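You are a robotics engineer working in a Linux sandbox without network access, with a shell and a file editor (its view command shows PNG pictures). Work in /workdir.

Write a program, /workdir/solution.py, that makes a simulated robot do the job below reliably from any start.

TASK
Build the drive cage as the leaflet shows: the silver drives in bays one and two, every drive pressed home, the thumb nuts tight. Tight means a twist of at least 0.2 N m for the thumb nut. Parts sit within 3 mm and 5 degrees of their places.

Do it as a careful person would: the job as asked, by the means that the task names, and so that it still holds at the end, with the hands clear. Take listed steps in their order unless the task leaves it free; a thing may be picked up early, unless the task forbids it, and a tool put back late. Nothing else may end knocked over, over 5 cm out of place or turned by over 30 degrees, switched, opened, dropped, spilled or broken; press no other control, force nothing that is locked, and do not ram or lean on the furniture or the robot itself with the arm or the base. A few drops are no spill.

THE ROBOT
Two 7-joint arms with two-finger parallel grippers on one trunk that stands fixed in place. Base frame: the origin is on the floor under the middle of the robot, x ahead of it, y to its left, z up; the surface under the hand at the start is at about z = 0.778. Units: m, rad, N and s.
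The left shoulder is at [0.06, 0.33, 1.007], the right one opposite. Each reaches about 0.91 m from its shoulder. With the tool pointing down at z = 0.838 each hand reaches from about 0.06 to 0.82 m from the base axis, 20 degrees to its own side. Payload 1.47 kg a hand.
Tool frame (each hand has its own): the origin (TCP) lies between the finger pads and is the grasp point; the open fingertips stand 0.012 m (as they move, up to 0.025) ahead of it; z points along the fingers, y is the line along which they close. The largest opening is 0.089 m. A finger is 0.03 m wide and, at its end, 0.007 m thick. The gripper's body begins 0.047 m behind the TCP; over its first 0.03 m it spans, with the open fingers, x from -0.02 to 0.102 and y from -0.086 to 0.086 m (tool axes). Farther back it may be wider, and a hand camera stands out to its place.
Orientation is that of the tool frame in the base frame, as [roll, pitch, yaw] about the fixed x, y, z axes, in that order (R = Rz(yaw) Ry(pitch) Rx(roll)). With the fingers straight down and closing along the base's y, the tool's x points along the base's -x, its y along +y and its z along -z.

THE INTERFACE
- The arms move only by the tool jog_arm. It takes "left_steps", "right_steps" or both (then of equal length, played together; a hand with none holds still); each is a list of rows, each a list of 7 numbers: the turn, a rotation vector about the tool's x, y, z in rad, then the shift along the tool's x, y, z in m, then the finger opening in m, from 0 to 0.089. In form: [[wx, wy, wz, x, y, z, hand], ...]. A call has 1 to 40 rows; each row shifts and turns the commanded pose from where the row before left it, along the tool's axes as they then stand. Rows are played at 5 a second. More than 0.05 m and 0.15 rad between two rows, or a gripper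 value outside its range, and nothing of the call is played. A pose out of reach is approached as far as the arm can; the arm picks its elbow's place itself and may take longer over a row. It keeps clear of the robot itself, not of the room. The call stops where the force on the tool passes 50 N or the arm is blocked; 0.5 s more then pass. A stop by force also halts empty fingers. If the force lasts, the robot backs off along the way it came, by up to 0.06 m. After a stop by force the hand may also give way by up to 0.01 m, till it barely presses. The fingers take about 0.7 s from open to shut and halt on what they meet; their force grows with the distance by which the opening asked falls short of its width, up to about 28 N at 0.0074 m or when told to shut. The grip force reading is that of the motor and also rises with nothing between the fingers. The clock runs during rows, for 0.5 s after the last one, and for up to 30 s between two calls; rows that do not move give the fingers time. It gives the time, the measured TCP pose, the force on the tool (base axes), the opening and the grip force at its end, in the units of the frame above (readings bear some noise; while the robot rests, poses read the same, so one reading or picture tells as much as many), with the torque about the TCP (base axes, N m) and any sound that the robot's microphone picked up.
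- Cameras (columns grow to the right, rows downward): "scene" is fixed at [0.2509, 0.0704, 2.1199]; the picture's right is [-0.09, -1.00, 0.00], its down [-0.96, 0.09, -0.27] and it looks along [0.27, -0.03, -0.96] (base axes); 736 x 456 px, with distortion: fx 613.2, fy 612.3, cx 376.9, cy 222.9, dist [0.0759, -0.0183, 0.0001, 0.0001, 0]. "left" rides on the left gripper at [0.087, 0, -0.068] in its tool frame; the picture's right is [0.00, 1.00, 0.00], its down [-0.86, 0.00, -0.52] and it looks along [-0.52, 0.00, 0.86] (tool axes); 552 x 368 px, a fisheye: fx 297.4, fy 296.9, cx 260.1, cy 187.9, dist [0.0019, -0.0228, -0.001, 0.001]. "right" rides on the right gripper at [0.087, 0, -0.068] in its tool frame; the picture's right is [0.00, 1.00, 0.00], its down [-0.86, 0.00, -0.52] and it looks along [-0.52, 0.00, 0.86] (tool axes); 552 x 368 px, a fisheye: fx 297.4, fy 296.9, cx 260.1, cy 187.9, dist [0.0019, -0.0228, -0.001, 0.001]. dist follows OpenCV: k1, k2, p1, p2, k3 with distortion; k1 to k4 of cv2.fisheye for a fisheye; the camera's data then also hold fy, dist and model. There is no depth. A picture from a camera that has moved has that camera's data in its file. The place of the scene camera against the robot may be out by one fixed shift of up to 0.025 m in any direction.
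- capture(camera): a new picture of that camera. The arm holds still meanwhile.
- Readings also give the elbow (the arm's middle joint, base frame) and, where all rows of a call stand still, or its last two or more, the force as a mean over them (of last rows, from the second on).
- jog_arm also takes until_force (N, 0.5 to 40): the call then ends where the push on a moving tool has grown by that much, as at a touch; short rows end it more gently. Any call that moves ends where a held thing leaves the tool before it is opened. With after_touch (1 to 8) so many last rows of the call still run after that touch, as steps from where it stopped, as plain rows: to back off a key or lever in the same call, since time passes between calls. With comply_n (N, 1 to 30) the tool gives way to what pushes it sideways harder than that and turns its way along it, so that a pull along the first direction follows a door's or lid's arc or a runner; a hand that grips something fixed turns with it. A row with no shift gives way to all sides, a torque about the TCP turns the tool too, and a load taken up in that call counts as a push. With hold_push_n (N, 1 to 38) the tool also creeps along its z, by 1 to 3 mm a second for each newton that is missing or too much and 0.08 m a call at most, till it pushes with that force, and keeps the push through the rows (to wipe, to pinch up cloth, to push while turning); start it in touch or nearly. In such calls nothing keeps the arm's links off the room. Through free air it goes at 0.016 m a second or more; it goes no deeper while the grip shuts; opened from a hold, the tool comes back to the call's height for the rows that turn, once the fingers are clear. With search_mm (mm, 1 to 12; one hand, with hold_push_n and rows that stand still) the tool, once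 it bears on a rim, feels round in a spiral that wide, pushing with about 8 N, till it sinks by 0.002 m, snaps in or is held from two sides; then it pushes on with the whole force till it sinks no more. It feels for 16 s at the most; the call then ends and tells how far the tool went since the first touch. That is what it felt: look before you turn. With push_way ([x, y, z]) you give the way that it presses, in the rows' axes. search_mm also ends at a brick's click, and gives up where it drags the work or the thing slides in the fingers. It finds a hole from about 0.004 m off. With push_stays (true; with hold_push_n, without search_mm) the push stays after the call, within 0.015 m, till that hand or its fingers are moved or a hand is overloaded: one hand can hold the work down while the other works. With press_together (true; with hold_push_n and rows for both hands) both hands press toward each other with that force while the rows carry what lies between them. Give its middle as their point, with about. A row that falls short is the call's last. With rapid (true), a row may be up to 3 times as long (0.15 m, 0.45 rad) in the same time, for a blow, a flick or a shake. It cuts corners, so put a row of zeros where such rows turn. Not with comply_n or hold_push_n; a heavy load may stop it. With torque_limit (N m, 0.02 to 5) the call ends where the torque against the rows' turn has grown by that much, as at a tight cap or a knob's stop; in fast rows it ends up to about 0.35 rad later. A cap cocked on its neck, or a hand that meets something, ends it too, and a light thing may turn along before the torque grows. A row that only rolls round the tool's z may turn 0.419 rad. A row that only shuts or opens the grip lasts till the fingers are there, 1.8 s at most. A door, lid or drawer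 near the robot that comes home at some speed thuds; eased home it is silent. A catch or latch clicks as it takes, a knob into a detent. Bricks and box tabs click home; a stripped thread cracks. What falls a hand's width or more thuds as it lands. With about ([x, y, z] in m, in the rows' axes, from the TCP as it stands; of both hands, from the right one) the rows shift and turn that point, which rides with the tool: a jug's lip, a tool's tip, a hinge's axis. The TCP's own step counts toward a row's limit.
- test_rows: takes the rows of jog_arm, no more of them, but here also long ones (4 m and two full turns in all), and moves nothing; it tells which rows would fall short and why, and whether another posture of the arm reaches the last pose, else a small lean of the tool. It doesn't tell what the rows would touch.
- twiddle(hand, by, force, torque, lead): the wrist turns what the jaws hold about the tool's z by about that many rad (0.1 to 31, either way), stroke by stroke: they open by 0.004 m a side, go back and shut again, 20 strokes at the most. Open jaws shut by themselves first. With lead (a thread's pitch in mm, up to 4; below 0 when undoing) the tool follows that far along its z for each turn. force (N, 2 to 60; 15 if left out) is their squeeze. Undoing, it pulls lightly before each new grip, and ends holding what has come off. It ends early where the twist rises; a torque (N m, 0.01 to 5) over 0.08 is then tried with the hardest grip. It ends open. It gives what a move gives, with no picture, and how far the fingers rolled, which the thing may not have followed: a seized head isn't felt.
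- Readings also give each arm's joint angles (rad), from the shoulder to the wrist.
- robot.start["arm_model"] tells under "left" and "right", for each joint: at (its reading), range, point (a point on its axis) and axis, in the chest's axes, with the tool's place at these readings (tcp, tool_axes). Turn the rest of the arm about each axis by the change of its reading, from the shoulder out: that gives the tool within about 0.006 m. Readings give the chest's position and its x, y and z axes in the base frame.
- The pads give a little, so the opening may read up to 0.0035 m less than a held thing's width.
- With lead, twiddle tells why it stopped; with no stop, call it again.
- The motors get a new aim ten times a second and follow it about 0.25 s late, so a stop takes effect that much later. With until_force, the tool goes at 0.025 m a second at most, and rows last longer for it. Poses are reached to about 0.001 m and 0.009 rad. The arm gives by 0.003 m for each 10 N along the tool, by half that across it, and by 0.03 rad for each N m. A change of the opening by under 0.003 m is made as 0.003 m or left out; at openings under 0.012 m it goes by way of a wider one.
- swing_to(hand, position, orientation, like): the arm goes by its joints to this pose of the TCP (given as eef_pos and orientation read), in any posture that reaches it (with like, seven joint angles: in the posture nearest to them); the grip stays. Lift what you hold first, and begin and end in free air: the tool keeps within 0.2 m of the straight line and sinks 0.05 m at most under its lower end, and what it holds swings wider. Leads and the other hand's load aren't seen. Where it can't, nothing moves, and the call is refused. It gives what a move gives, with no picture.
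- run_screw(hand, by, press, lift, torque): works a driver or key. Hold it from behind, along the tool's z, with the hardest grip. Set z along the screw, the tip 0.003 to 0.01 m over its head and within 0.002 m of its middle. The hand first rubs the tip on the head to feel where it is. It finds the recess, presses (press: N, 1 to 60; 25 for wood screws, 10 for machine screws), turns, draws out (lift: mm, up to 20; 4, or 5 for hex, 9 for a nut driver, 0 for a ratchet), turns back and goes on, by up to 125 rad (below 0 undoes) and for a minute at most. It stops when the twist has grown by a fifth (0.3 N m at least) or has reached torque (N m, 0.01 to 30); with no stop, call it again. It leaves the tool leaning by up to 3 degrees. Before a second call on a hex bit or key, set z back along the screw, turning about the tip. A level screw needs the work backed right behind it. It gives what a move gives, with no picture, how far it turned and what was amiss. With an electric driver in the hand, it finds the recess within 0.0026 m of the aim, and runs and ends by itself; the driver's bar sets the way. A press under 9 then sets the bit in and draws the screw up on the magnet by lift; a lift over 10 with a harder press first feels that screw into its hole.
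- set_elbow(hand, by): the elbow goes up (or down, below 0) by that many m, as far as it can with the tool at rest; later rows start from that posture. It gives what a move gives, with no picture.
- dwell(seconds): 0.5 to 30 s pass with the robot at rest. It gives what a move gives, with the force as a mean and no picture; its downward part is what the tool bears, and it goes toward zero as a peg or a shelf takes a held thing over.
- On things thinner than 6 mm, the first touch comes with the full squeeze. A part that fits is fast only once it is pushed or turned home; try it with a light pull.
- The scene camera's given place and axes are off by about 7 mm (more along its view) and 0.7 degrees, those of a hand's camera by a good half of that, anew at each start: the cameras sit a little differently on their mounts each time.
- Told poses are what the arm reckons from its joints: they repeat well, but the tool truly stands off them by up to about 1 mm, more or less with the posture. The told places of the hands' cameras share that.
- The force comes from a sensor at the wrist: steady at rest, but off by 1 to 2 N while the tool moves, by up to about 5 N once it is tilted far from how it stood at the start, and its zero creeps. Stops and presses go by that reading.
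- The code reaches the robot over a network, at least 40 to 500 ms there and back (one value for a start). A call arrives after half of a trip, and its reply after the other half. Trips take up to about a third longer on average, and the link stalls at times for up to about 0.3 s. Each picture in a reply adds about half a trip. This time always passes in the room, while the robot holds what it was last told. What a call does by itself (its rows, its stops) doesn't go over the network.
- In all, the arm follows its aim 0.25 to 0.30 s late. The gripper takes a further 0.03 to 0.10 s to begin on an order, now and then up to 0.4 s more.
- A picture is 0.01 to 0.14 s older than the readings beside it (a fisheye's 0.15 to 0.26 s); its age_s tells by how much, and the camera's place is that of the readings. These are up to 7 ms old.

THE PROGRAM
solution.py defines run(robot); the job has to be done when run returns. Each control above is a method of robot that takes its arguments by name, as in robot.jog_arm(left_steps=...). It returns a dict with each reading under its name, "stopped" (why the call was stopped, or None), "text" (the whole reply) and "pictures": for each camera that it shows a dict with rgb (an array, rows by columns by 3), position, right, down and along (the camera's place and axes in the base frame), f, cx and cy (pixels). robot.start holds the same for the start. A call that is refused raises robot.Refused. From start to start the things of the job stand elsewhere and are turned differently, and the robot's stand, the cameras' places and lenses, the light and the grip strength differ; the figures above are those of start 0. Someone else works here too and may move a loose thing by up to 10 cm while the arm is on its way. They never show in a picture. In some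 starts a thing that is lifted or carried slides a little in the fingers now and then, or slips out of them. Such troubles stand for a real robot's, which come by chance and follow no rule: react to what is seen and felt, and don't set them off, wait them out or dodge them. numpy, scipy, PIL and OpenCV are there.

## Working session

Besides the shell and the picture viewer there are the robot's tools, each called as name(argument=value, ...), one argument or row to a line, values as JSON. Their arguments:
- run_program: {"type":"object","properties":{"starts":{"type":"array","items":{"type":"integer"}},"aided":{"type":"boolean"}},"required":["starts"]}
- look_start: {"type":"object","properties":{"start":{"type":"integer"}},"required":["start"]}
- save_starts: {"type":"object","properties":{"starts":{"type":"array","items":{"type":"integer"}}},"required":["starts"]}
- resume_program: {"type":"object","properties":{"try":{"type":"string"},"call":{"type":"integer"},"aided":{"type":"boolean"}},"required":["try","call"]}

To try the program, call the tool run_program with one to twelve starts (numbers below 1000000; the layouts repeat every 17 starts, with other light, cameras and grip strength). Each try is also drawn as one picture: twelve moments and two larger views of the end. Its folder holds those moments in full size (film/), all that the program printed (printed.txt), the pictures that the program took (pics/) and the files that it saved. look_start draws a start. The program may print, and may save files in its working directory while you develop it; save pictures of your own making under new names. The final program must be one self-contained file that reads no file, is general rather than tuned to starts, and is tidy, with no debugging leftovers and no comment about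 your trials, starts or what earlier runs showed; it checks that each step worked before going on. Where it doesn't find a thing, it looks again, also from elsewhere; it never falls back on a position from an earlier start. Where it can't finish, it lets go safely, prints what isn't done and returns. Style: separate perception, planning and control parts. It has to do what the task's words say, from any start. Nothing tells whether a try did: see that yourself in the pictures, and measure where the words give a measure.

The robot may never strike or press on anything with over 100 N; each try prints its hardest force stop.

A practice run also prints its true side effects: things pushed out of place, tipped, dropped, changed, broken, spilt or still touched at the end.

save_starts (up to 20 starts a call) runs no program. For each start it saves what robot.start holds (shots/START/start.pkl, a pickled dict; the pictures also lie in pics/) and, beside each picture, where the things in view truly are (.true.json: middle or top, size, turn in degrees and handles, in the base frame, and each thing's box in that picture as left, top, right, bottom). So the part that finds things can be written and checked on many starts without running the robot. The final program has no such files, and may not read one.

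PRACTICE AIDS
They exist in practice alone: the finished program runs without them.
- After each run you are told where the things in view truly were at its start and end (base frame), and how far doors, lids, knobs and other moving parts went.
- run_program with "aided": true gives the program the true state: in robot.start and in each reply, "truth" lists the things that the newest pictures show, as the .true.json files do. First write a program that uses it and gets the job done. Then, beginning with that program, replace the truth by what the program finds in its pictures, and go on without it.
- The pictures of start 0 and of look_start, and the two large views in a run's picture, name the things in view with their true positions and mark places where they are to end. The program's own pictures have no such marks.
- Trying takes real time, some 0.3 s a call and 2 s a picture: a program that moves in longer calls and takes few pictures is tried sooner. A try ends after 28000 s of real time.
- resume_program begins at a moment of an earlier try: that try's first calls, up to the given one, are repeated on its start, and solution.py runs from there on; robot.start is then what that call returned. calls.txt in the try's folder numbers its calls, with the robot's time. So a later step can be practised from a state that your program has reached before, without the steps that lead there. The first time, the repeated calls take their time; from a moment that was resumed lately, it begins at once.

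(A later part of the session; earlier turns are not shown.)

```bash
cd /workdir && cat src/40_planning.py src/50_choices.py
```

```text
# ----------------------------------------------------------------------------
# Planning: reach, clearance and routes
# ----------------------------------------------------------------------------

class Kinematics:
    """An arm's joints, from the model that the robot gives, solved with the elbow upright."""

    MOVING = [0, 1, 3, 4, 5, 6]

    def __init__(self, start, side):
        model = start["arm_model"][side]
        chest = np.array(start["chest position"]) * 1000 - TABLE_HEIGHT * Z
        self.zero, self.limits = np.array(model["at"]), np.array(model["range"])
        self.points, self.axes = np.array(model["point"]) * 1000 + chest, unit(np.array(model["axis"]))
        rotation = Rotation.from_matrix(np.array(model["tool_axes"]).T).as_matrix()
        self.tool = make_pose(rotation, np.array(model["tcp"]) * 1000 + chest)

    def forward(self, joints):
        """The tool's pose, and a point and the direction of each joint's axis."""
        rotation, offset, points, axes = np.eye(3), np.zeros(3), [], []
        for point, axis, angle in zip(self.points, self.axes, joints - self.zero):
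            points.append(rotation @ point + offset)
            axes.append(rotation @ axis)
            rotation = rotation @ rotation_of(axis * angle)
            offset = points[-1] - rotation @ point
        return make_pose(rotation, offset) @ self.tool, np.array(points), np.array(axes)

    def guess(self, pose):
        wrist = pose[:3, 3] - 247 * pose[:3, 2] - self.points[0]
        bend = np.interp(np.linalg.norm(wrist), (300, 550, 720), (2.7, 1.9, 0.8))
        lean = 1.6 - np.arcsin(unit(wrist)[2]) - 0.54 * bend
        joints = np.array([np.arctan2(wrist[1], wrist[0]) * np.sign(self.axes[0, 2]), lean, 0, bend, 0, 1.2, 0])
        for index, goal, moved in ((4, -pose[:3, 2], lambda tool: -tool[:3, 2]),
                                   (5, -pose[:3, 2], lambda tool: -tool[:3, 2]),
                                   (6, pose[:3, 0], lambda tool: tool[:3, 0])):
            tool, _, axes = self.forward(joints)
            now, wanted = np.cross(axes[index], moved(tool)), np.cross(axes[index], goal)
            joints[index] += np.arctan2(np.cross(now, wanted) @ axes[index], now @ wanted)
        return joints

    def solve(self, pose, near=None):
        """The joints for a pose, or None where it lies out of easy reach."""
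        joints = self.guess(pose) if near is None else near * [1, 1, 0, 1, 1, 1, 1]
        for _ in range(30):
            tool, points, axes = self.forward(joints)
            error = np.r_[pose[:3, 3] - tool[:3, 3], 300 * cv2.Rodrigues(pose[:3, :3] @ tool[:3, :3].T)[0][:, 0]]
            if np.linalg.norm(error) < 0.5:
                if near is None:
                    joints[[4, 6]] = (joints[[4, 6]] + np.pi) % (2 * np.pi) - np.pi
                return joints if self.ease(joints) > 0 else None
            slopes = np.c_[np.cross(axes, tool[:3, 3] - points), 300 * axes][self.MOVING]
            step = np.linalg.solve(slopes @ slopes.T + 30 * np.eye(6), slopes @ error)
            joints[self.MOVING] += step * min(1, 0.5 / np.abs(step).max())
        return None

    def ease(self, joints):
        """How far the joints are from their limits, a straight elbow and a straight wrist, in rad."""
        return min((joints - self.limits[:, 0]).min() - 0.1, (self.limits[:, 1] - joints).min() - 0.1,
                   1.9 - abs(joints[0]), joints[3] - 0.65, joints[5] - 0.2, 2.6 - joints[5])

    def links(self, joints):
        """Boxes round the upper arm, the forearm and the wrist."""
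        points = self.forward(joints)[1]
        poses, halves = [], []
        for start, end, radius in ((points[1], points[3], 60), (points[3], points[5], 50), (points[5], points[6], 42)):
            along = unit(end - start)
            across = unit(np.cross(along, Z + 1e-3 * X))
            poses.append(make_pose(np.c_[along, across, np.cross(along, across)], (start + end) / 2))
            halves.append((np.linalg.norm(end - start) / 2 + 0.8 * radius, radius, radius))
        return Boxes(poses, halves)


def eased(count):
    """Fractions of a way that is begun and ended slowly."""
    steps = np.arange(1, count + 1) / count
    return steps * steps * (3 - 2 * steps)


def glide(start, end, stride=30.0):
    """Poses along the straight way from one pose to another, the first left out."""
    change, (length, angle) = difference(start, end), apart(start, end)
    return [start @ nudge(change * part) for part in eased(int(1.5 * max(length / stride, angle / 7)) + 1)]


def creep(start, end, stride):
    """The same way in even steps, to be felt along."""
    change, (length, angle) = difference(start, end), apart(start, end)
    count = int(max(length / stride, angle / 3)) + 1
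    return [start @ nudge(change * step / count) for step in range(1, count + 1)]


def aim(camera, target, distance, heading, pitch=0.0, roll=0.0):
    """The tool pose from which the camera has the target in the middle of its picture."""
    pose = tool_pose((0, 0, 0), heading, pitch, roll)
    return shift(*(target - apply(pose @ camera.pose, distance * Z))) @ pose


class Space:
    """The room that one arm has, with a body on its wrist, between the obstacles."""

    def __init__(self, kinematics, body, obstacles, margin=8.0):
        self.kinematics, self.body, self.obstacles, self.margin = kinematics, body, obstacles, margin

    def gap(self, poses):
        return self.body.moved(poses).gap(self.obstacles, self.margin + 1)

    def joints(self, pose, near=None):
        """The joints for a pose, or None if the arm does not reach it or has no room there."""
        joints = self.kinematics.solve(pose, near)
        if joints is None or self.kinematics.links(joints).gap(self.obstacles, 11) < 10:
            return None
        return joints

    def admits(self, *poses):
        """The joints at the first of some neighbouring poses, if the arm and body have room at all of them."""
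        joints = self.joints(poses[0]) if self.gap(poses) >= self.margin else None
        if joints is None or any(self.joints(pose, joints) is None for pose in poses[1:]):
            return None
        return joints


class Router:
    """Finds a way between two poses: out from the first, across at some height, and in to the second.

    A load is kept low and away from other things, so that little comes of it if it falls.
    """

    SIDESTEPS = [shift()] + [shift(*spin[:3, 0] * length) for spin in spins(45) for length in (100, 170)]

    def __init__(self, space, load=None, things=None):
        self.space, self.load, self.things = space, load, things
        self.solved, self.checked = {}, {}

    def joints(self, pose):
        if pose.tobytes() not in self.solved:
            self.solved[pose.tobytes()] = self.space.kinematics.solve(pose)
        return self.solved[pose.tobytes()]

    def between(self, start, end, fractions):
        """Poses on the straight line, turning the way that the joints can."""
        first, change = self.joints(start), self.joints(end) - self.joints(start)
        if apart(start, end)[1] < 30 and np.abs(change).max() < 2:
            return [start @ nudge(difference(start, end) * part) for part in fractions]
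        ends = [self.space.kinematics.forward(first + change * part)[0] for part in (0, 1)]
        errors = [difference(tool, pose) * [0, 0, 0, 1, 1, 1] for tool, pose in zip(ends, (start, end))]
        return [make_pose(self.space.kinematics.forward(first + change * part)[0][:3, :3],
                          start[:3, 3] + (end - start)[:3, 3] * part)
                @ nudge(errors[0] + (errors[1] - errors[0]) * part) for part in fractions]

    def steps(self, start, end, stride):
        turned = np.abs(self.joints(end) - self.joints(start))
        angle = max(np.radians(apart(start, end)[1]), turned.max(), turned[[0, 4, 6]].sum())
        return max(apart(start, end)[0] / stride, angle / 0.135)

    def is_free(self, start, end):
        key = start.tobytes() + end.tobytes()
        if key not in self.checked:
            self.checked[key] = self.joints(start) is not None and self.joints(end) is not None and self.has_room(start, end)
        return self.checked[key]

    def has_room(self, start, end):
        poses = self.between(start, end, np.linspace(0, 1, int(self.steps(start, end, 14)) + 2))
        needed = min([self.space.margin] + [gap - 0.5 for pose, gap in self.ends if pose is start or pose is end])
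        if self.space.gap(poses) < needed:
            return False
        joints = self.joints(start)
        for pose in poses[3::3] + poses[-1:]:
            joints = self.space.joints(pose, joints)
            if joints is None:
                return False
        return np.abs(joints - self.joints(end)).max() < 0.5

    def cost(self, way):
        if self.load is None:
            return np.linalg.norm(np.diff([pose[:3, 3] for pose in way], axis=0), axis=1).sum() + 15 * len(way)
        points = np.array([apply(pose, self.load) for pose in way])
        lengths = np.linalg.norm(np.diff(points, axis=0), axis=1)
        along = points[:-1, None] + np.diff(points, axis=0)[:, None] * (np.arange(8)[:, None] + 0.5) / 8
        nearest = self.things.distances(along * [1, 1, 0] + 5 * Z).min(0).reshape(-1, 8)
        risks = 1 + along[..., 2] / 60 + 5 * np.clip(1 - nearest / 80, 0, 1)
        return lengths @ risks.mean(1) + 40 * len(way)

    def ways(self, start, goal):
        top = max(start[2, 3], goal[2, 3])
        yield [start, goal]
        for height in (start[2, 3], top, top + 50, top + 110, top + 180):
            raised, above = (pose if height < pose[2, 3] + 1 else at_height(pose, height) for pose in (start, goal))
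            for out, back in itertools.product(self.SIDESTEPS, repeat=2):
                way = [start, raised, out @ raised, back @ at_height(goal, height), back @ above, above, goal]
                kept = [pose for before, pose in zip(way, way[1:-1])
                        if np.abs(pose - before).max() > 1e-6 and np.abs(pose - goal).max() > 1e-6]
                yield [start, *kept, goal]

    def route(self, start, joints, goal, stride):
        """The poses to play, or None if no way is free."""
        self.solved[start.tobytes()] = joints
        self.ends = [(pose, self.space.gap(pose)) for pose in (start, goal)]
        if self.joints(goal) is None:
            return None
        direct = self.load is None and self.is_free(start, goal)
        for way in [[start, goal]] if direct else sorted(self.ways(start, goal), key=self.cost):
            legs = list(zip(way, way[1:]))
            if all(self.is_free(*leg) for leg in [legs[0], *legs[::-1]]):
                return [pose for a, b in legs for pose in self.between(a, b, eased(int(1.5 * self.steps(a, b, stride)) + 2))]
        return None


# ----------------------------------------------------------------------------
# Planning: which hand, which grip, and from where to look
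# ----------------------------------------------------------------------------

SURVEY_OPENING = 60
ARRIVAL = 22

# Where the left camera is aimed to survey the table (x, y, distance, heading, pitch); the right one mirrors it.
VANTAGES = [(400, 330, 340, 0, 12), (540, 400, 340, 30, 15), (680, 300, 340, 0, 25), (790, 100, 380, 0, 48),
            (640, 40, 340, 0, 25), (520, 0, 320, 70, 10), (380, 30, 340, 0, 15), (520, 120, 320, -70, 10)]


def drawn_back(pose, distance):
    return pose @ shift(z=-distance)


def raised(pose, height):
    return shift(z=height) @ pose


def fitting_grips(kind):
    """The grips with which a part can be fitted: either way round, and leaning where that is allowed."""
    tips = shift(z=fingertip(kind.grip.width))
    return [Grip(raised(kind.grip.pose @ spin @ tips @ turn(Y, lean) @ inverse(tips), 15 * abs(np.sin(np.radians(lean)))),
                 kind.grip.width) for lean in kind.leans for spin in spins(180)]


class Pick:
    """A hand with a grip, and the tool's poses at the part and short of it."""

    def __init__(self, arm, grip, pose, hover, joints):
        self.arm, self.grip, self.pose, self.hover, self.joints = arm, grip, pose, hover, joints


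class Planner:
    """Makes the choices that depend on where things are. Until there is a scene it keeps high over the table."""

    TABLE = Boxes.spanning(((150, 1100), (-800, 900), (-50, 0)))
    UNSEEN = Boxes.spanning(((150, 1100), (-800, 900), (0, 140)), ((790, 1100), (-400, 400), (0, 270)))

    def __init__(self, arms):
        self.arms, self.scene = arms, None
        self.at_home = {arm: hand_boxes(89).moved(arm.home) + arm.kinematics.links(arm.kinematics.solve(arm.home))
                        for arm in arms}

    def other(self, arm):
        return besides(self.arms, arm)[0]

    def obstacles(self, *left_out):
        """The table, the things on it, and the room's wall at its right end."""
        edge = -520 if self.scene is None else self.scene.named("wall rack")[0].pose[1, 3] - 425
        room = self.TABLE + Boxes.spanning(((0, 1100), (edge - 100, edge), (0, 900)))
        return room + (self.UNSEEN if self.scene is None else hull_of(self.scene.others(*left_out)))

    def route(self, arm, goal, opening):
        body = arm.body() + hand_boxes(opening)
        space = Space(arm.kinematics, body, self.obstacles() + self.other(arm).boxes().grown(15))
        if arm.held is None:
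            return Router(space).route(arm.target, arm.joints, goal, 45)
        load = arm.held.hull().corners().mean((0, 1))
        return Router(space, load, hull_of(self.scene.things)).route(arm.target, arm.joints, goal, 30)

    def vantages(self, arm, offset):
        poses = [aim(arm.camera, np.array([x - offset, (y - offset) * arm.outward, 0]), distance,
                     (heading + offset / 2) * arm.outward, pitch) for x, y, distance, heading, pitch in VANTAGES]
        space = Space(arm.kinematics, hand_boxes(SURVEY_OPENING), self.obstacles())
        return [pose for pose in poses if space.admits(pose) is not None]

    def reach_for(self, arm, part, grip, pose):
        """A pick at that tool pose, if the open hand can get there along its fingers."""
        hand = hand_boxes(grip.opening) + hand_boxes(grip.width)
        space = Space(arm.kinematics, hand, self.obstacles(part) + self.at_home[self.other(arm)].grown(25), 0.8)
        if space.gap(pose) < space.margin:
            return None
        everything = self.obstacles()
        for back in range(40, 130, 10):
            if hand.moved(drawn_back(pose, back)).gap(everything) > 10:
                way = [drawn_back(pose, back * share) for share in (0, 0.25, 0.5, 0.75, 1)]
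                joints = space.admits(*way) if space.joints(raised(pose, 40)) is not None else None
                return None if joints is None else Pick(arm, grip, pose, drawn_back(pose, back), joints)
        return None

    def lowest_release(self, part, seated, width):
        """The lowest pose over the seated one at which the fingers have room to let go."""
        hand, obstacles = hand_boxes(width) + hand_boxes(width + 6), self.obstacles(part)
        for height in range(110):
            if hand.moved(raised(seated, height)).gap(obstacles, 3) > 1.2:
                return raised(seated, height)
        return raised(seated, 110)

    def placings(self, arm, part, seat, held, width):
        """The ways round in which a part, held so, can be lowered into its seat: (seat, joints) for each."""
        kind, found = KINDS[part.name], []
        space = Space(arm.kinematics, hand_boxes(width), self.obstacles(part), 1.0)
        for symmetry in kind.symmetries:
            seated = self.scene.cage.pose @ seat @ symmetry @ inverse(held)
            if arm.kinematics.solve(seated) is None:
                continue
            release = self.lowest_release(part, seated, width)
            joints = space.admits(release, raised(seated, kind.entry + ARRIVAL - seat[2, 3]))
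            if joints is not None and (release - seated)[2, 3] + seat[2, 3] < kind.engaged:
                found.append((seat @ symmetry, joints))
        return found

    def strain(self, arm, *postures):
        """How awkward it is to go through these joint angles."""
        ease = min(arm.kinematics.ease(joints) for joints in postures)
        turning = np.abs(np.diff([joints[6] for joints in postures])).sum()
        return (4 * max(0.5 - ease, 0) + 0.15 * turning
                + sum(0.1 * abs(joints[6]) + 2 * max(joints[0], 0) for joints in postures))

    def direct_pick(self, part, seat):
        """The easiest pick after which the same hand can fit the part, with the way round of its seat."""
        kind, options = KINDS[part.name], []
        for arm, grip in itertools.product(self.arms, fitting_grips(kind)):
            picks = [self.reach_for(arm, part, grip, part.pose @ symmetry @ grip.pose) for symmetry in kind.symmetries]
            if any(picks):
                placings = self.placings(arm, part, seat, inverse(grip.pose), grip.width)
                options += [(self.strain(arm, pick.joints, joints) + (180 - tilt_of(grip.pose)) / 15, pick, way)
                            for pick in filter(None, picks) for way, joints in placings]
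        return min(options, key=lambda option: option[0])[1:] if options else None

    def lifted(self, arm):
        """The pose straight above at which the held part is clear of what it stood on or in."""
        hull, obstacles = arm.held.hull(), self.obstacles()
        for height in range(20, 180, 4):
            pose = raised(arm.target, height)
            if hull.moved(pose).gap(obstacles) > 10 and hull.moved(pose).corners()[..., 2].min() > 22:
                break
        return pose

    def watching(self, arm, worker, poses, target):
        """A pose from which the idle hand sees the target from the side, while the other works at these poses."""
        working = hand_boxes(30).moved(poses)
        for pose in poses:
            working += worker.kinematics.links(worker.kinematics.solve(pose))
        space = Space(arm.kinematics, hand_boxes(89), self.obstacles() + working.grown(25), 12)
        closing = np.degrees(np.arctan2(*poses[0][1::-1, 1]))

        def cost(choice):
            azimuth, elevation, distance, spin = choice
            askew = abs((azimuth - closing + 90) % 180 - 90)
            return (abs(askew - 25) / 25 + (elevation - 30) / 15 + (distance - 250) / 50 + abs(spin) / 60
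                    + abs(azimuth - 70 * arm.outward) / 100)

        choices = itertools.product(np.arange(0, 181, 15) * arm.outward, (30, 42), (250, 285, 330), (0, -45, 45, -90, 90))
        for azimuth, elevation, distance, spin in sorted(choices, key=cost):
            eye = aim(arm.camera, target, distance, azimuth, elevation - 59) @ arm.camera.pose @ turn(Z, spin)
            pose = eye @ inverse(arm.camera.pose)
            if not hand_boxes(30).moved(poses[0]).hide(eye[:3, 3], target[None]).any() and space.admits(pose) is not None:
                return pose
        raise Trouble("there is no room for the second hand to watch")

    def site(self):
        """Where the cage is best built: before the robot, its numbers toward it, with room all round."""
        floor = self.scene.cage
        plate = Boxes.spanning(((-76, 76), (-58, 58), (0, 130)))
        wishes = [(thing.hull(), 70 if "rack" in thing.name else 55) for thing in self.scene.others(floor)]
        middle = np.array([self.scene.named("divider rack")[0].pose[0, 3] / 2 + 170, 0])

        def cost(pose):
            crowding = sum(max(wish - plate.moved(pose).gap(hull, wish), 0) ** 2 for hull, wish in wishes)
            return crowding / 4 + np.linalg.norm(pose[:2, 3] - middle) + 3 * abs(yaw_of(pose) + 90)

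        sites = [shift(x, y) @ turn(Z, -90) for x in range(330, 531, 15) for y in range(-150, 181, 15)]
        best = min(sites, key=cost)
        return floor.pose if cost(floor.pose) < cost(best) + 70 else best

    def floor_picks(self, site):
        """The picks by a rod with which the floor can be set on the site, the easiest first."""
        floor, options = self.scene.cage, []
        for arm, (x, y), spin in itertools.product(self.arms, RODS, spins(180)):
            grip = Grip(tool_pose((x, y, 107), np.degrees(np.arctan2(y, x)) + 90) @ spin, 4.3)
            pick = self.reach_for(arm, floor, grip, floor.pose @ grip.pose)
            placing = self.reach_for(arm, floor, grip, site @ grip.pose)
            if pick and placing:
                options.append((self.strain(arm, pick.joints, placing.joints), pick))
        return [pick for _, pick in sorted(options, key=lambda option: option[0])]
```

```bash
cd /workdir && cat src/60_control.py src/80_job.py dev/off.py dev/rec.py dev/dry.py dev/build.py
```

```text
# ----------------------------------------------------------------------------
# Control: the robot's calls
# ----------------------------------------------------------------------------

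class Dropped(Trouble):
    """The held part left the fingers."""


class Arm:
    """One arm with its gripper and camera. target is the pose last commanded, pose the one measured."""

    def __init__(self, rig, side):
        self.rig, self.side, self.held, self.camera = rig, side, None, None
        self.outward = 1 if side == "left" else -1
        self.home = tool_pose((340, 340 * self.outward, 290))
        self.read(rig.robot.start)
        self.target, self.opening = self.pose, min(self.width, 89.0)
        self.kinematics = Kinematics(rig.robot.start, side)

    def read(self, reply):
        value = lambda name: np.array(reply[f"{self.side}_{name}"], float)
        rotation = Rotation.from_euler("xyz", value("orientation")).as_matrix()
        self.pose = make_pose(rotation, value("eef_pos") * 1000 - TABLE_HEIGHT * Z)
        self.width, self.joints = float(value("width")) * 1000, value("joint angles")
        self.force = value("wrist_force")

    def body(self):
        """Boxes round the hand and what it holds, in the tool frame."""
        return hand_boxes(self.width) + (self.held.hull() if self.held else Boxes())

    def boxes(self):
        return self.body().moved(self.pose) + self.kinematics.links(self.joints)

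    def play(self, poses, opening=None, rest=0, **options):
        """Leads the tool through the poses and then rests for some rows. Tells why it stopped, if it did."""
        if opening is not None:
            self.opening = float(np.clip(opening, 0, 89))
        poses = [self.target, *poses]
        poses += poses[-1:] * rest
        changes = [difference(a, b) for a, b in zip(poses, poses[1:])]
        rows = [[*change[3:].tolist(), *(change[:3] / 1000).tolist(), self.opening / 1000] for change in changes]
        stopped = None
        for first in range(0, len(rows), 40):
            stopped = self.rig.call("jog_arm", **{f"{self.side}_steps": rows[first:first + 40]}, **options)["stopped"]
            if stopped:
                break
        self.target = poses[-1]
        if stopped or apart(self.target, self.pose)[0] > 3:
            self.target = self.pose
        if self.held is not None and (self.width < 1 or "left the tool" in (stopped or "")):
            raise Dropped(f"the {self.held.name} slipped out of the {self.side} hand")
        return stopped

    def swing(self, pose):
        """Goes by the joints to a pose, where the elbow ends upright."""
        self.rig.call("swing_to", hand=self.side, like=self.kinematics.solve(pose).tolist(),
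                      position=((pose[:3, 3] + TABLE_HEIGHT * Z) / 1000).tolist(),
                      orientation=Rotation.from_matrix(pose[:3, :3]).as_euler("xyz").tolist())
        self.target = pose if apart(pose, self.pose)[0] < 3 else self.pose

    def roll(self, end, opening, **options):
        """Turns the tool about its fingers' line, till the wrist stands so many rad clockwise from its middle."""
        tool, _, axes = self.kinematics.forward(self.joints)
        angle = end - self.joints[6] * np.sign(axes[6] @ tool[:3, 2])
        count = int(abs(angle) / 0.4) + 1
        return self.play([self.target @ turn(Z, np.degrees(angle) * step / count) for step in range(1, count + 1)],
                         opening, **options)

    def twiddle(self, **arguments):
        """Tells whether the twist rose to the torque asked for."""
        self.rig.call("twiddle", hand=self.side, **arguments)
        self.target, self.opening = self.pose, self.width
        return "rose to the torque" in self.rig.text

    def look(self):
        picture = self.rig.call("capture", camera=self.side)["pictures"][self.side]
        self.camera = self.camera or Camera(self.side, picture, self.pose)
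        arms = self.rig.arms.values()
        hands = sum((hand_boxes(arm.width).moved(arm.pose) for arm in arms), Boxes())
        return View(self.camera, picture, {arm.side: arm.pose for arm in arms}, hands)


class Rig:
    """The robot with both arms, which take their readings from every reply."""

    def __init__(self, robot):
        self.robot, self.text = robot, ""
        self.arms = {side: Arm(self, side) for side in ("left", "right")}

    def heard(self):
        """The sounds in the last reply."""
        return [line for line in self.text.splitlines() if line.startswith("heard")]

    def call(self, name, **arguments):
        try:
            reply = getattr(self.robot, name)(**arguments)
        except self.robot.Refused as refusal:
            raise Trouble(f"{name} was refused: {refusal}") from refusal
        for arm in self.arms.values():
            if f"{arm.side}_eef_pos" in reply:
                arm.read(reply)
        self.text = reply["text"]
        return reply


# ----------------------------------------------------------------------------
# The job
# ----------------------------------------------------------------------------

class Builder:
    def __init__(self, robot):
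        self.rig = Rig(robot)
        self.arms = list(self.rig.arms.values())
        self.planner = Planner(self.arms)
        self.scene = None

    # Moving about

    def move(self, arm, goal, opening=None):
        """Takes a free way to the goal; the other arm goes home first if it is in the way."""
        opening = arm.opening if opening is None else opening
        if (np.array(apart(arm.target, goal)) < (0.5, 0.3)).all() and opening == arm.opening:
            return
        #D t0=_time.time()
        route = self.planner.route(arm, goal, opening)
        other = self.planner.other(arm)
        if route is None and other.held is None and goal is not arm.home:
            #D log('  other arm in the way')
            self.move(other, other.home)
            route = self.planner.route(arm, goal, opening)
        if route is None:
            raise Trouble(f"the {arm.side} hand finds no free way")
        if arm.play(route, opening, rest=3):
            raise Trouble(f"the {arm.side} arm was stopped on its way")
        #D log('  move',arm.side,fmt(goal),len(route),'rows %.1fs'%(_time.time()-t0),'err %.1f'%apart(goal,arm.pose)[0],arm.joints)

    def survey_views(self, offset):
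        views = []
        for arm in self.arms:
            self.move(self.planner.other(arm), self.planner.other(arm).home)
            for pose in self.planner.vantages(arm, offset):
                self.move(arm, pose, SURVEY_OPENING)
                views.append(arm.look())
        return views

    def survey(self):
        for arm in self.arms:
            arm.play(glide(arm.target, at_height(arm.target, 350)), SURVEY_OPENING)
        views = []
        for arm in self.arms:
            arm.swing(arm.home)
            arm.play([], rest=3)
            views.append(arm.look())
        for offset in (0, 50):
            views += self.survey_views(offset)
            survey = Survey(views, SURVEY_OPENING)
            if not survey.missing():
                self.scene = self.planner.scene = Scene(survey.itemised())
                return
        raise Trouble("not found: " + ", ".join(survey.missing()))

    # Taking and leaving parts

    def take(self, part, pick):
        """Grips a part after a last look at it, and lifts it clear."""
        arm, relative = pick.arm, inverse(part.pose) @ pick.pose
        self.move(arm, pick.hover, pick.grip.opening)
        if not self.scene.confirm([arm.look()], part):
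            raise Trouble(f"the {part.name} is not where it was")
        pose = part.pose @ relative
        hover = pose @ inverse(pick.pose) @ pick.hover
        if not arm.play([*glide(arm.target, hover), *creep(hover, pose, 5)], until_force=6):
            arm.play([], 0, rest=1)
            #D log('  grip',part.name,arm.width,arm.force)
            if abs(arm.width - pick.grip.width) < 2.5:
                arm.held, part.holder, part.pose = part, arm.side, inverse(pick.grip.pose)
                if arm.play(creep(arm.target, self.planner.lifted(arm), 5), until_force=20):
                    raise Trouble(f"the {part.name} is caught on something")
                return
            arm.play([], pick.grip.opening, rest=1)
        arm.play(glide(arm.target, hover))
        raise Trouble(f"the {arm.side} hand did not get hold of the {part.name}")

    def let_go(self, arm, gap=6):
        part, arm.held = arm.held, None
        part.holder, part.pose = None, arm.pose @ part.pose
        arm.play([], arm.width + gap, rest=1)

    def withdraw(self, arm):
        """Draws the empty fingers back till they are clear."""
        hand, obstacles = hand_boxes(arm.width), self.planner.obstacles()
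        for back in range(30, 150, 10):
            if hand.moved(drawn_back(arm.target, back)).gap(obstacles) > 14:
                break
        arm.play(glide(arm.target, drawn_back(arm.target, back), 15), rest=3)

    # The steps

    def set_floor(self):
        floor, site = self.scene.cage, self.planner.site()
        #D log('SITE',fmt(floor.pose),'->',fmt(site))
        if site is floor.pose:
            return
        pick = self.planner.floor_picks(site)[0]
        arm = pick.arm
        self.take(floor, pick)
        down = site @ pick.grip.pose
        self.move(arm, at_height(down, arm.target[2, 3]))
        arm.play(creep(arm.target, down, 3), until_force=12)
        self.let_go(arm, 12)
        floor.pose = site
        self.withdraw(arm)

    def watch(self, worker, part, seat, held):
        """Brings the other hand to where it sees the part go in."""
        kind, watcher = KINDS[part.name], self.planner.other(worker)
        seated = self.scene.cage.pose @ seat @ inverse(held)
        poses = [raised(seated, kind.entry + ARRIVAL - seat[2, 3]), self.planner.lowest_release(part, seated, kind.grip.width)]
        target = apply(self.scene.cage.pose, (*seat[:2, 3] * (part.name == "nut"), kind.entry))
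        pose = self.planner.watching(watcher, worker, poses, target)
        if not (np.array(apart(watcher.target, pose)) < (8, 3)).all():
            self.move(watcher, pose, 89)
        return watcher

    def tool_for(self, part, seat, height):
        """The tool's pose that has the held part over its seat, its underside at that height."""
        return self.scene.cage.pose @ at_height(seat, height) @ inverse(part.pose)

    def line_up(self, arm, part, seat):
        watcher, height = self.watch(arm, part, seat, part.pose), KINDS[part.name].entry + 4
        for _ in range(4):
            if not self.scene.measure_held([arm.look(), watcher.look()], part):
                raise Trouble(f"the {part.name} is not seen well enough over the cage")
            goal = self.tool_for(part, seat, height)
            #D log('  line up',difference(arm.pose,goal)*[1,1,1,57,57,57])
            close = (np.array(apart(arm.pose, goal)) < (1.5, 1)).all()
            arm.play(glide(arm.target, goal, 8), rest=2)
            if close:
                return

    def lower(self, arm, part, seat):
        """Lowers the lined-up part into its guides. Tells whether it went in."""
        kind = KINDS[part.name]
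        release = self.planner.lowest_release(part, self.tool_for(part, seat, seat[2, 3]), arm.width)
        stopped = arm.play(creep(arm.target, self.tool_for(part, seat, kind.engaged - 1), 2), until_force=4)
        height = (inverse(self.scene.cage.pose) @ arm.pose @ part.pose)[2, 3]
        #D log('  lower',part.name,'%.1f'%height,arm.force,stopped and stopped[:30])
        if height > kind.engaged + 1:
            return False
        arm.play(creep(arm.target, release, 5 if part.name != "nut" else 1.5), until_force=10 if part.name != "nut" else 3)
        #D log('  lower2',part.name,'%.1f'%(inverse(self.scene.cage.pose) @ arm.pose @ part.pose)[2, 3],arm.force,self.rig.heard())
        return True

    def press(self, arm, part, seat):
        """Presses a part home with the shut fingers. Tells whether it sits at its height."""
        kind = KINDS[part.name]
        point = apply(self.scene.cage.pose @ seat, kind.press)
        touching = tool_pose(point + fingertip(0) * Z, yaw_of(arm.target))
        over = raised(touching, max(part.pose[2, 3] - seat[2, 3], 0) + 10)
        arm.play([], 0, rest=1)
        arm.play(glide(arm.target, over, 15))
        touched = arm.play(creep(arm.target, raised(touching, -5), 2.5), until_force=3)
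        #D log('  touch','%.1f'%(arm.pose-touching)[2,3],arm.force,self.rig.heard())
        if touched:
            arm.play([], rest=10, hold_push_n=kind.force)
        height = (arm.pose - touching)[2, 3]
        #D log('  press','%.1f'%height,arm.force,self.rig.heard())
        arm.target = arm.pose
        self.withdraw(arm)
        return touched and abs(height) < 2.5

    def screw_down(self, arm, seat):
        """Runs the nut between the fingers down its rod, stroke by stroke, and tightens it."""
        self.move(self.planner.other(arm), self.planner.other(arm).home)
        for _ in range(14):
            if arm.roll(2.2, 0, torque_limit=0.12):
                break
            #D log('  stroke',arm.width,arm.force,arm.pose[:3,3])
            if arm.held:
                self.let_go(arm, 10)
            arm.play([], 34, rest=1)
            arm.target = at_height(arm.target, self.scene.cage.pose[2, 3] + seat[2, 3] + 28)
            arm.roll(-2.2, 34)
            arm.play([], 0, rest=1)
        tight = arm.twiddle(by=5, lead=0.8, torque=0.28)
        #D log('  twiddle',self.rig.text[-160:])
        return tight

    def fit(self, name, seat):
        part = min(self.scene.named(name), key=lambda part: apart(part.pose, self.scene.cage.pose)[0])
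        pick, seat = self.planner.direct_pick(part, seat)
        arm, kind = pick.arm, KINDS[name]
        #D log('PART',name,arm.side,fmt(pick.pose))
        watcher = self.watch(arm, part, seat, inverse(pick.grip.pose))
        self.scene.confirm([watcher.look()], self.scene.cage)
        self.take(part, pick)
        self.move(arm, self.tool_for(part, seat, kind.entry + ARRIVAL))
        for _ in range(4):
            self.line_up(arm, part, seat)
            if self.lower(arm, part, seat):
                break
            arm.play(glide(arm.target, self.tool_for(part, seat, kind.entry + 4), 8), rest=3)
        else:
            raise Trouble(f"the {name} does not go in")
        if name == "nut":
            self.screw_down(arm, seat)
            self.withdraw(arm)
            self.scene.find_in_seat([arm.look()], part, seat)
        else:
            self.let_go(arm)
            self.withdraw(arm)
            if self.scene.find_in_seat([arm.look(), watcher.look()], part, seat) is None:
                raise Trouble(f"the {name} is not in its seat")
            self.press(arm, part, seat)
        self.scene.absorb(part, seat)

    def build(self):
        self.survey()
        self.set_floor()
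        for name, seat in LEAFLET:
            self.fit(name, seat)
        for arm in self.arms:
            self.move(arm, arm.home)


def run(robot):
    Builder(robot).build()
"""offline helpers: from off import * gives the program's names too"""
import os; os.environ["OPENBLAS_NUM_THREADS"]="1"; os.environ["OMP_NUM_THREADS"]="1"
import sys,json,glob,time,pickle; sys.path.insert(0,'/workdir/dev')
import build
open('/tmp/sol_mod.py','w').write(build.source(True)+'\nlog=print\nfmt=lambda p:f"({p[0,3]:.1f},{p[1,3]:.1f},{p[2,3]:.1f}) yaw {yaw_of(p):.1f} tilt {tilt_of(p):.1f}"'); sys.path.insert(0,'/tmp')
from sol_mod import *
np.set_printoptions(precision=2,suppress=True,linewidth=200)
def pic(f):
    p=json.load(open(f[:-4]+'.json')); p['rgb']=cv2.imread(f)[:,:,::-1].copy(); return p
def start_of(n): return pickle.load(open(f'/workdir/shots/{n%17}/start.pkl','rb'))
def rtool(r,side): return make_pose(Rotation.from_euler('xyz',r[side+'_orientation']).as_matrix(),np.array(r[side+'_eef_pos'])*1000-778*Z)
def cams(n,run=None):
    s=start_of(n); return {k:Camera(k,pic(f'{run}/pics/000_{k}.png') if run else s['pictures'][k],rtool(s,k)) for k in ('left','right')}
def view(C,f,w=None):
    k='left' if 'left' in f.split('/')[-1] else 'right'; v=View(C[k],pic(f),{},Boxes()); v.file=f; v.w=w
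    if w is not None and 'hand_boxes' in globals(): v.hands=hand_boxes(w).moved(v.pose)
    return v
def overlay(v,things,others=(),scale=3,crop=None,g=1.0,reach=2,pad=12):
    im=cv2.resize(np.clip(v.image**g*255,0,255).astype(np.uint8)[:,:,::-1],None,fx=scale,fy=scale,interpolation=cv2.INTER_CUBIC).copy(); allp=[]
    for _,t,seen in sightings([v],things,others):
        P,off,st,_=measure(v,t,seen,reach); T=t.shape.outline(t.pose_in(v),v.eye[:3,3])[1][seen]
        a=v.project(P); d=unit(v.project(P+0.1*T)-a); allp.append(a)
        for ai,di,o,s in zip(a,d,off,st):
            q=s*np.exp(-(o/1.2)**2); c=(0,255,0) if q>0.5 else (0,255,255) if q>0.2 else (0,0,255)
            p0,p1=(((ai+k*di+0.5)*scale-0.5)*16 for k in (-0.9,0.9)); cv2.line(im,tuple(p0.astype(int)),tuple(p1.astype(int)),c,1,cv2.LINE_AA,4)
    if crop is None and allp:
        a=np.concatenate(allp); crop=[*np.maximum(a.min(0)-pad,0),*(a.max(0)+pad)]
    if crop is not None and crop!='all':
        x0,y0,x1,y1=(int(c*scale) for c in crop); im=im[y0:y1,x0:x1]
    return im
def sheet(ims,out='/tmp/a.png',width=1400):
    rows=[[]]
    for i in ims:
        i=cv2.copyMakeBorder(i[:,:width-3],0,3,0,3,0)
        if sum(j.shape[1] for j in rows[-1])+i.shape[1]>width: rows.append([])
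        rows[-1].append(i)
    R=[]
    for r in rows:
        H=max(i.shape[0] for i in r); R.append(np.hstack([cv2.copyMakeBorder(i,0,H-i.shape[0],0,0,0) for i in r]))
    W=max(r.shape[1] for r in R); cv2.imwrite(out,np.vstack([cv2.copyMakeBorder(r,0,0,0,W-r.shape[1],0) for r in R]))
def fmt(p): return f'({p[0,3]:.1f},{p[1,3]:.1f},{p[2,3]:.1f}) yaw {yaw_of(p):.1f} tilt {tilt_of(p):.1f}'
def truths(n): return json.load(open(f'/workdir/shots/{n%17}/pics/000_scene.true.json'))['things']
def ortho(v,pose,ax,val,ur,vr,s=5,g=1,grid=10):
    u=np.arange(ur[0]*s,ur[1]*s+1)/s; w=np.arange(vr[1]*s,vr[0]*s-1,-1)/s
    U,V=np.meshgrid(u,w); W=np.full_like(U,val)
    vs=v if isinstance(v,list) else [v]
    P=apply(pose,np.stack({'z':(U,V,W),'y':(U,W,V),'x':(W,U,V)}[ax],-1))
    im=np.mean([cv2.remap(x.image[:,:,::-1].copy(),x.project(P).astype(np.float32),None,cv2.INTER_CUBIC) for x in vs],0)
    im=np.clip(im,0,1)**g; lo,hi=np.percentile(im,[0.5,99.5]); im=np.clip((im-lo)/(hi-lo)*255,0,255).astype(np.uint8).copy()
    for a in range(int(np.ceil(ur[0]/grid))*grid,int(ur[1])+1,grid):
        cv2.putText(im,str(a),(int((a-ur[0])*s)-8,10),0,0.35,(0,255,255),1)
        for b in range(int(np.ceil(vr[0]/grid))*grid,int(vr[1])+1,grid):
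            cv2.drawMarker(im,(int((a-ur[0])*s),int((vr[1]-b)*s)),(0,0,255),cv2.MARKER_CROSS,5,1)
    for b in range(int(np.ceil(vr[0]/grid))*grid,int(vr[1])+1,grid): cv2.putText(im,str(b),(0,int((vr[1]-b)*s)+4),0,0.35,(0,255,255),1)
    return im
TOLD=make_pose(Rotation.from_matrix(np.array([[0,1,0],[-0.856,0,-0.517],[-0.517,0,0.856]]).T).as_matrix(),(86.8,0,-67.6))@nudge([-0.43,0.1,0.11,0.00022,0.00174,0.00015])
def cams(n,run=None):
    s=start_of(n); return {k:Camera(k,p,picture_pose(p)@inverse(TOLD)) for k in ('left','right') for p in [pic(f'{run}/pics/000_{k}.png') if run else s['pictures'][k]]}
def mount_err(c): return difference(c.told_mount,c.pose)*[1,1,1,1e3,1e3,1e3]
def audit(pairs,others=(),reach=3,fold=None,minn=25):
    """pairs: (views, thing). per straight edge (folded by symmetry): the shift in mm that fits best"""
    G={}
    for views,th in pairs:
        S=th.shape.samples
        for v,_,seen in sightings(views,[th],[o for o in others if o is not th]):
            P,off,st,g=measure(v,th,seen,reach); g=g@th.pose_in(v)[:3,:3]
            for s,o,w,gi in zip(S[seen],off,st,g):
                a=np.abs(s[3:6]).argmax()
                if abs(s[3+a])<0.999: continue
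                p=s[:3].copy(); gi=gi.copy(); p[a]=0
                for k in (fold or ()):
                    if p[k]<0: p[k]*=-1; gi[k]*=-1
                if s[12]: G.setdefault(('post',abs(s[12])),[]).append((o,w,np.array([np.linalg.norm(gi)*-np.sign(s[12])*np.sign(gi@np.cross(s[:3]-apply(inverse(th.pose_in(v)),v.eye[:3,3]),s[3:6])*(1 if not fold else 0) or 1),0,0]))); continue
                G.setdefault(('xyz'[a],*np.round(p,1)),[]).append((o,w,gi))
    for k,L in sorted(G.items(),key=str):
        if len(L)<minn or k[0]=='post': continue
        o,w,g=(np.array(x) for x in zip(*L)); x=np.zeros(3)
        for sc in (2,1,0.7,0.7):
            ww=w/(1+((o-g@x)/sc)**2); H=g.T*ww@g+np.eye(3)*3; x=np.linalg.solve(H,g.T@(ww*o))
        print('  ',k[0],np.array(k[1:]),'n',len(L),'str %.2f in %.2f'%(w.mean(),(w*np.exp(-((o-g@x)/1.2)**2)).mean()),'shift',np.round(x,1)+0,'sd',np.round(np.sqrt(np.diag(np.linalg.inv(H)))*(np.array(list('xyz'))!=k[0]),1))
def load2():
    D=pickle.load(open('/workdir/dev/fit2.pkl','rb')); C=cams(2); V={}
    for k in C: C[k].pose=D['C'][k]
    for k,(f,p) in D['V'].items(): V[k]=view(C,f,89); V[k].pose=p
    sh=dict(floor=floor_shape,bp=backplane_shape,w=wall_shape,cover=cover_shape,div=divider_shape,dr=drive_shape,rw=lambda:rack_shape(166,88,24),rdiv=lambda:rack_shape(212,94,24),rdr=lambda:rack_shape(226,92,29))
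    return C,V,{n:Thing(n,sh[n.rstrip('0123456789')](),p) for n,p in D['T'].items()}
def survey_views(run,n,w=None):
    C=cams(n,run); fs=[f for f in sorted(glob.glob(run+'/pics/*_[lr]*.png')) if '/000_' not in f]
    return C,[view(C,f,w) for f in fs]
def load(run):
    R=pickle.load(open(run+'/rec.pkl','rb')); fs=[f for f in sorted(glob.glob(run+'/pics/*_[lr]*.png'),key=lambda f:int(f.split('/')[-1].split('_')[0])) if '/000_' not in f]
    for s,f in zip(R['shots'],fs): s['file']=f
    return R
def shot_view(C,s):
    k=s['side']; p=pic(s['file'])
    if k not in C: C[k]=Camera(k,p,s['tools'][k]); C[k].told_mount=C[k].pose
    v=View(C[k],p,s['tools'],sum((hand_boxes(s['widths'][j]).moved(s['tools'][j]) for j in s['tools']),Boxes())); v.file=s['file']; v.n=s['n']; return v
def true_pose(t): return shift(t['centre'][0]*1e3,t['centre'][1]*1e3,(t['centre'][2]-t['size'][2]/2)*1e3-778)@turn(Z,t['yaw'])
def saved_things(run):
    P,T,C=pickle.load(open(run+'/fit.pkl','rb'))
    return [Thing(n,rack_shape(*RACKS[n][0]) if n in RACKS else leaflet_shape() if n=='leaflet' else KINDS[n].shape,p) for n,p in T]
def shape_of(n): return rack_shape(*RACKS[n][0]) if n in RACKS else leaflet_shape() if n=='leaflet' else KINDS[n].shape
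def state(R,*ns):
    """views at these call numbers and the scene as believed before the first"""
    S=[s for s in R['shots'] if s['n'] in ns]; C={}; V=[shot_view(C,s) for s in S]
    for k in C: C[k].pose=S[0]['mounts'][k]
    sc=Scene([Thing(n,shape_of(n),p,h) for n,p,h in S[0]['things']])
    for n,seat in S[0]['fitted']: sc.cage.shape=sc.cage.shape.joined(shape_of(n),seat)
    return V,sc,S
def held_of(sc): return next(t for t in sc.things if t.holder)
def truth_of(S,name): return [(np.array(t['centre'])*1e3-778*Z,t['yaw'],t['tilt']) for s in S[:1] for t in s['truth'] or [] if name in t['name']]
import pickle as _pickle, time as _time, os as _os
np.set_printoptions(precision=1,suppress=True,linewidth=200)
LOG=open('log.txt','w'); REC={'shots':[]}; NCALL=[0]; NOW=[0]; T0=_time.time(); BUILDER=[]
def log(*a): print(f'[{NCALL[0]} {NOW[0]:.0f}s]',*[np.array2string(x,precision=2) if isinstance(x,np.ndarray) and np.abs(x).max()<1 and len(x)==2 else x for x in a],file=LOG,flush=True)
def fmt(p): return f'({p[0,3]:.1f},{p[1,3]:.1f},{p[2,3]:.1f}) yaw {yaw_of(p):.1f} tilt {tilt_of(p):.1f}'
_call=Rig.call
def call(self,name,**a):
    NCALL[0]+=1
    r=_call(self,name,**a); NOW[0]=r.get('t',NOW[0]); self.reply=r
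    for l in r['text'].splitlines():
        if 'heard' in l: log('    ',l[:80])
    if r.get('stopped') and 'as much as was asked' not in r['stopped']: log('     STOP',r['stopped'][:110])
    if name=='capture':
        B=BUILDER[-1] if BUILDER else None
        REC['shots'].append(dict(n=NCALL[0],side=a['camera'],tools={k:m.pose for k,m in self.arms.items()},widths={k:m.width for k,m in self.arms.items()},joints={k:m.joints for k,m in self.arms.items()},mounts={k:m.camera and m.camera.pose for k,m in self.arms.items()},truth=r.get('truth'),
            things=B and B.scene and [(t.name,t.pose,t.holder) for t in B.scene.things],fitted=B and B.scene and list(getattr(B.scene,'fitted',[]))))
        _pickle.dump(REC,open('rec.pkl','wb'))
    return r
Rig.call=call
_init=Builder.__init__
def init(self,robot): _init(self,robot); BUILDER.append(self)
Builder.__init__=init
_run=run
def run(robot):
    log('env',_os.cpu_count(),_os.environ.get('OMP_NUM_THREADS'),_os.environ.get('OPENBLAS_NUM_THREADS'))
    try: _run(robot)
    except Exception:
        import traceback; log(traceback.format_exc()); print('EXC',traceback.format_exc().splitlines()[-1])
    log('real %.0f cpu %.0f'%(_time.time()-T0,_time.process_time()))
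"""kinematic dry run of the planning on saved surveys"""
import sys; sys.path.insert(0,'/workdir/dev')
from off import *
import sol_mod as M
M._time=time
class Fake:
    class Refused(Exception): pass
    def __init__(s,n): s.start=start_of(n)
def builder(run,things=None):
    n=int(run.split('start')[1]); B=Builder(Fake(n)); C=cams(n); B.rows=0
    B.scene=B.planner.scene=Scene(things or saved_things(run))
    for a in B.arms:
        a.camera=C[a.side]; a.pose=a.target=a.home; a.joints=a.kinematics.solve(a.home); a.width=a.opening=60
    def play(a,poses,opening=None,rest=0,**o):
        poses=list(poses); B.rows+=len(poses)+rest+2.5
        for p,q in zip([a.target]+poses,poses):
            d=apart(p,q); assert d[0]<50 and (d[1]<8.5 or d[0]<1e-6),d
        if opening is not None: a.opening=opening; a.width=opening if opening else B.expect
        if poses:
            a.pose=a.target=poses[-1]; j=a.kinematics.solve(a.pose,a.joints); a.joints=j if j is not None else a.kinematics.solve(a.pose); assert a.joints is not None,fmt(a.pose)
    Arm.play=play; Arm.look=lambda a:None
    Scene.confirm=Scene.measure_held=lambda *a:True
    def fis(s,v,part,seat): part.pose=s.cage.pose@seat; return 0
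    Scene.find_in_seat=fis
    take=Builder.take
    def tk(part,pick): B.expect=pick.grip.width; take(B,part,pick)
    B.take=tk
    def sd(arm,seat): B.move(B.planner.other(arm),B.planner.other(arm).home); B.let_go(arm,10); return True
    B.screw_down=sd; B.press=lambda *a:True; B.survey=lambda:0
    return B
if __name__=='__main__':
    verbose=len(sys.argv)>2
    for run in sorted(glob.glob('runs/02[45]_start'+sys.argv[1])):
        L=[]; M.log=print if verbose else lambda *a:L.append(a)
        B=builder(run); t=time.time()
        try: B.build(); r='ok'
        except Exception as e:
            import traceback; r=str(e)+str([a for a in L if a[0]=='PART'][-1:])+traceback.format_exc().splitlines()[-4]
        print(run,r,'%.0f s cpu'%(time.time()-t),'%.0f s robot'%(B.rows/5),[a[1:] for a in L if a[0]=='SITE'],''.join(a[2][0] for a in L if a[0]=='PART'),sum('in the way' in a[0] for a in L))
import glob,sys,re
def source(debug=False):
    s=''.join(open(f).read() for f in sorted(glob.glob('/workdir/src/*.py')))
    return re.sub(r'(?m)^( *)#D (.*\n)', r'\1\2' if debug else '', s)
if __name__=='__main__':
    s=source(len(sys.argv)>1)
    for extra in sys.argv[1:]: s+='\n\n'+open(extra).read()
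    open('/workdir/solution.py','w').write(s); compile(s,'solution.py','exec'); print(len(s.splitlines()),'lines')
```

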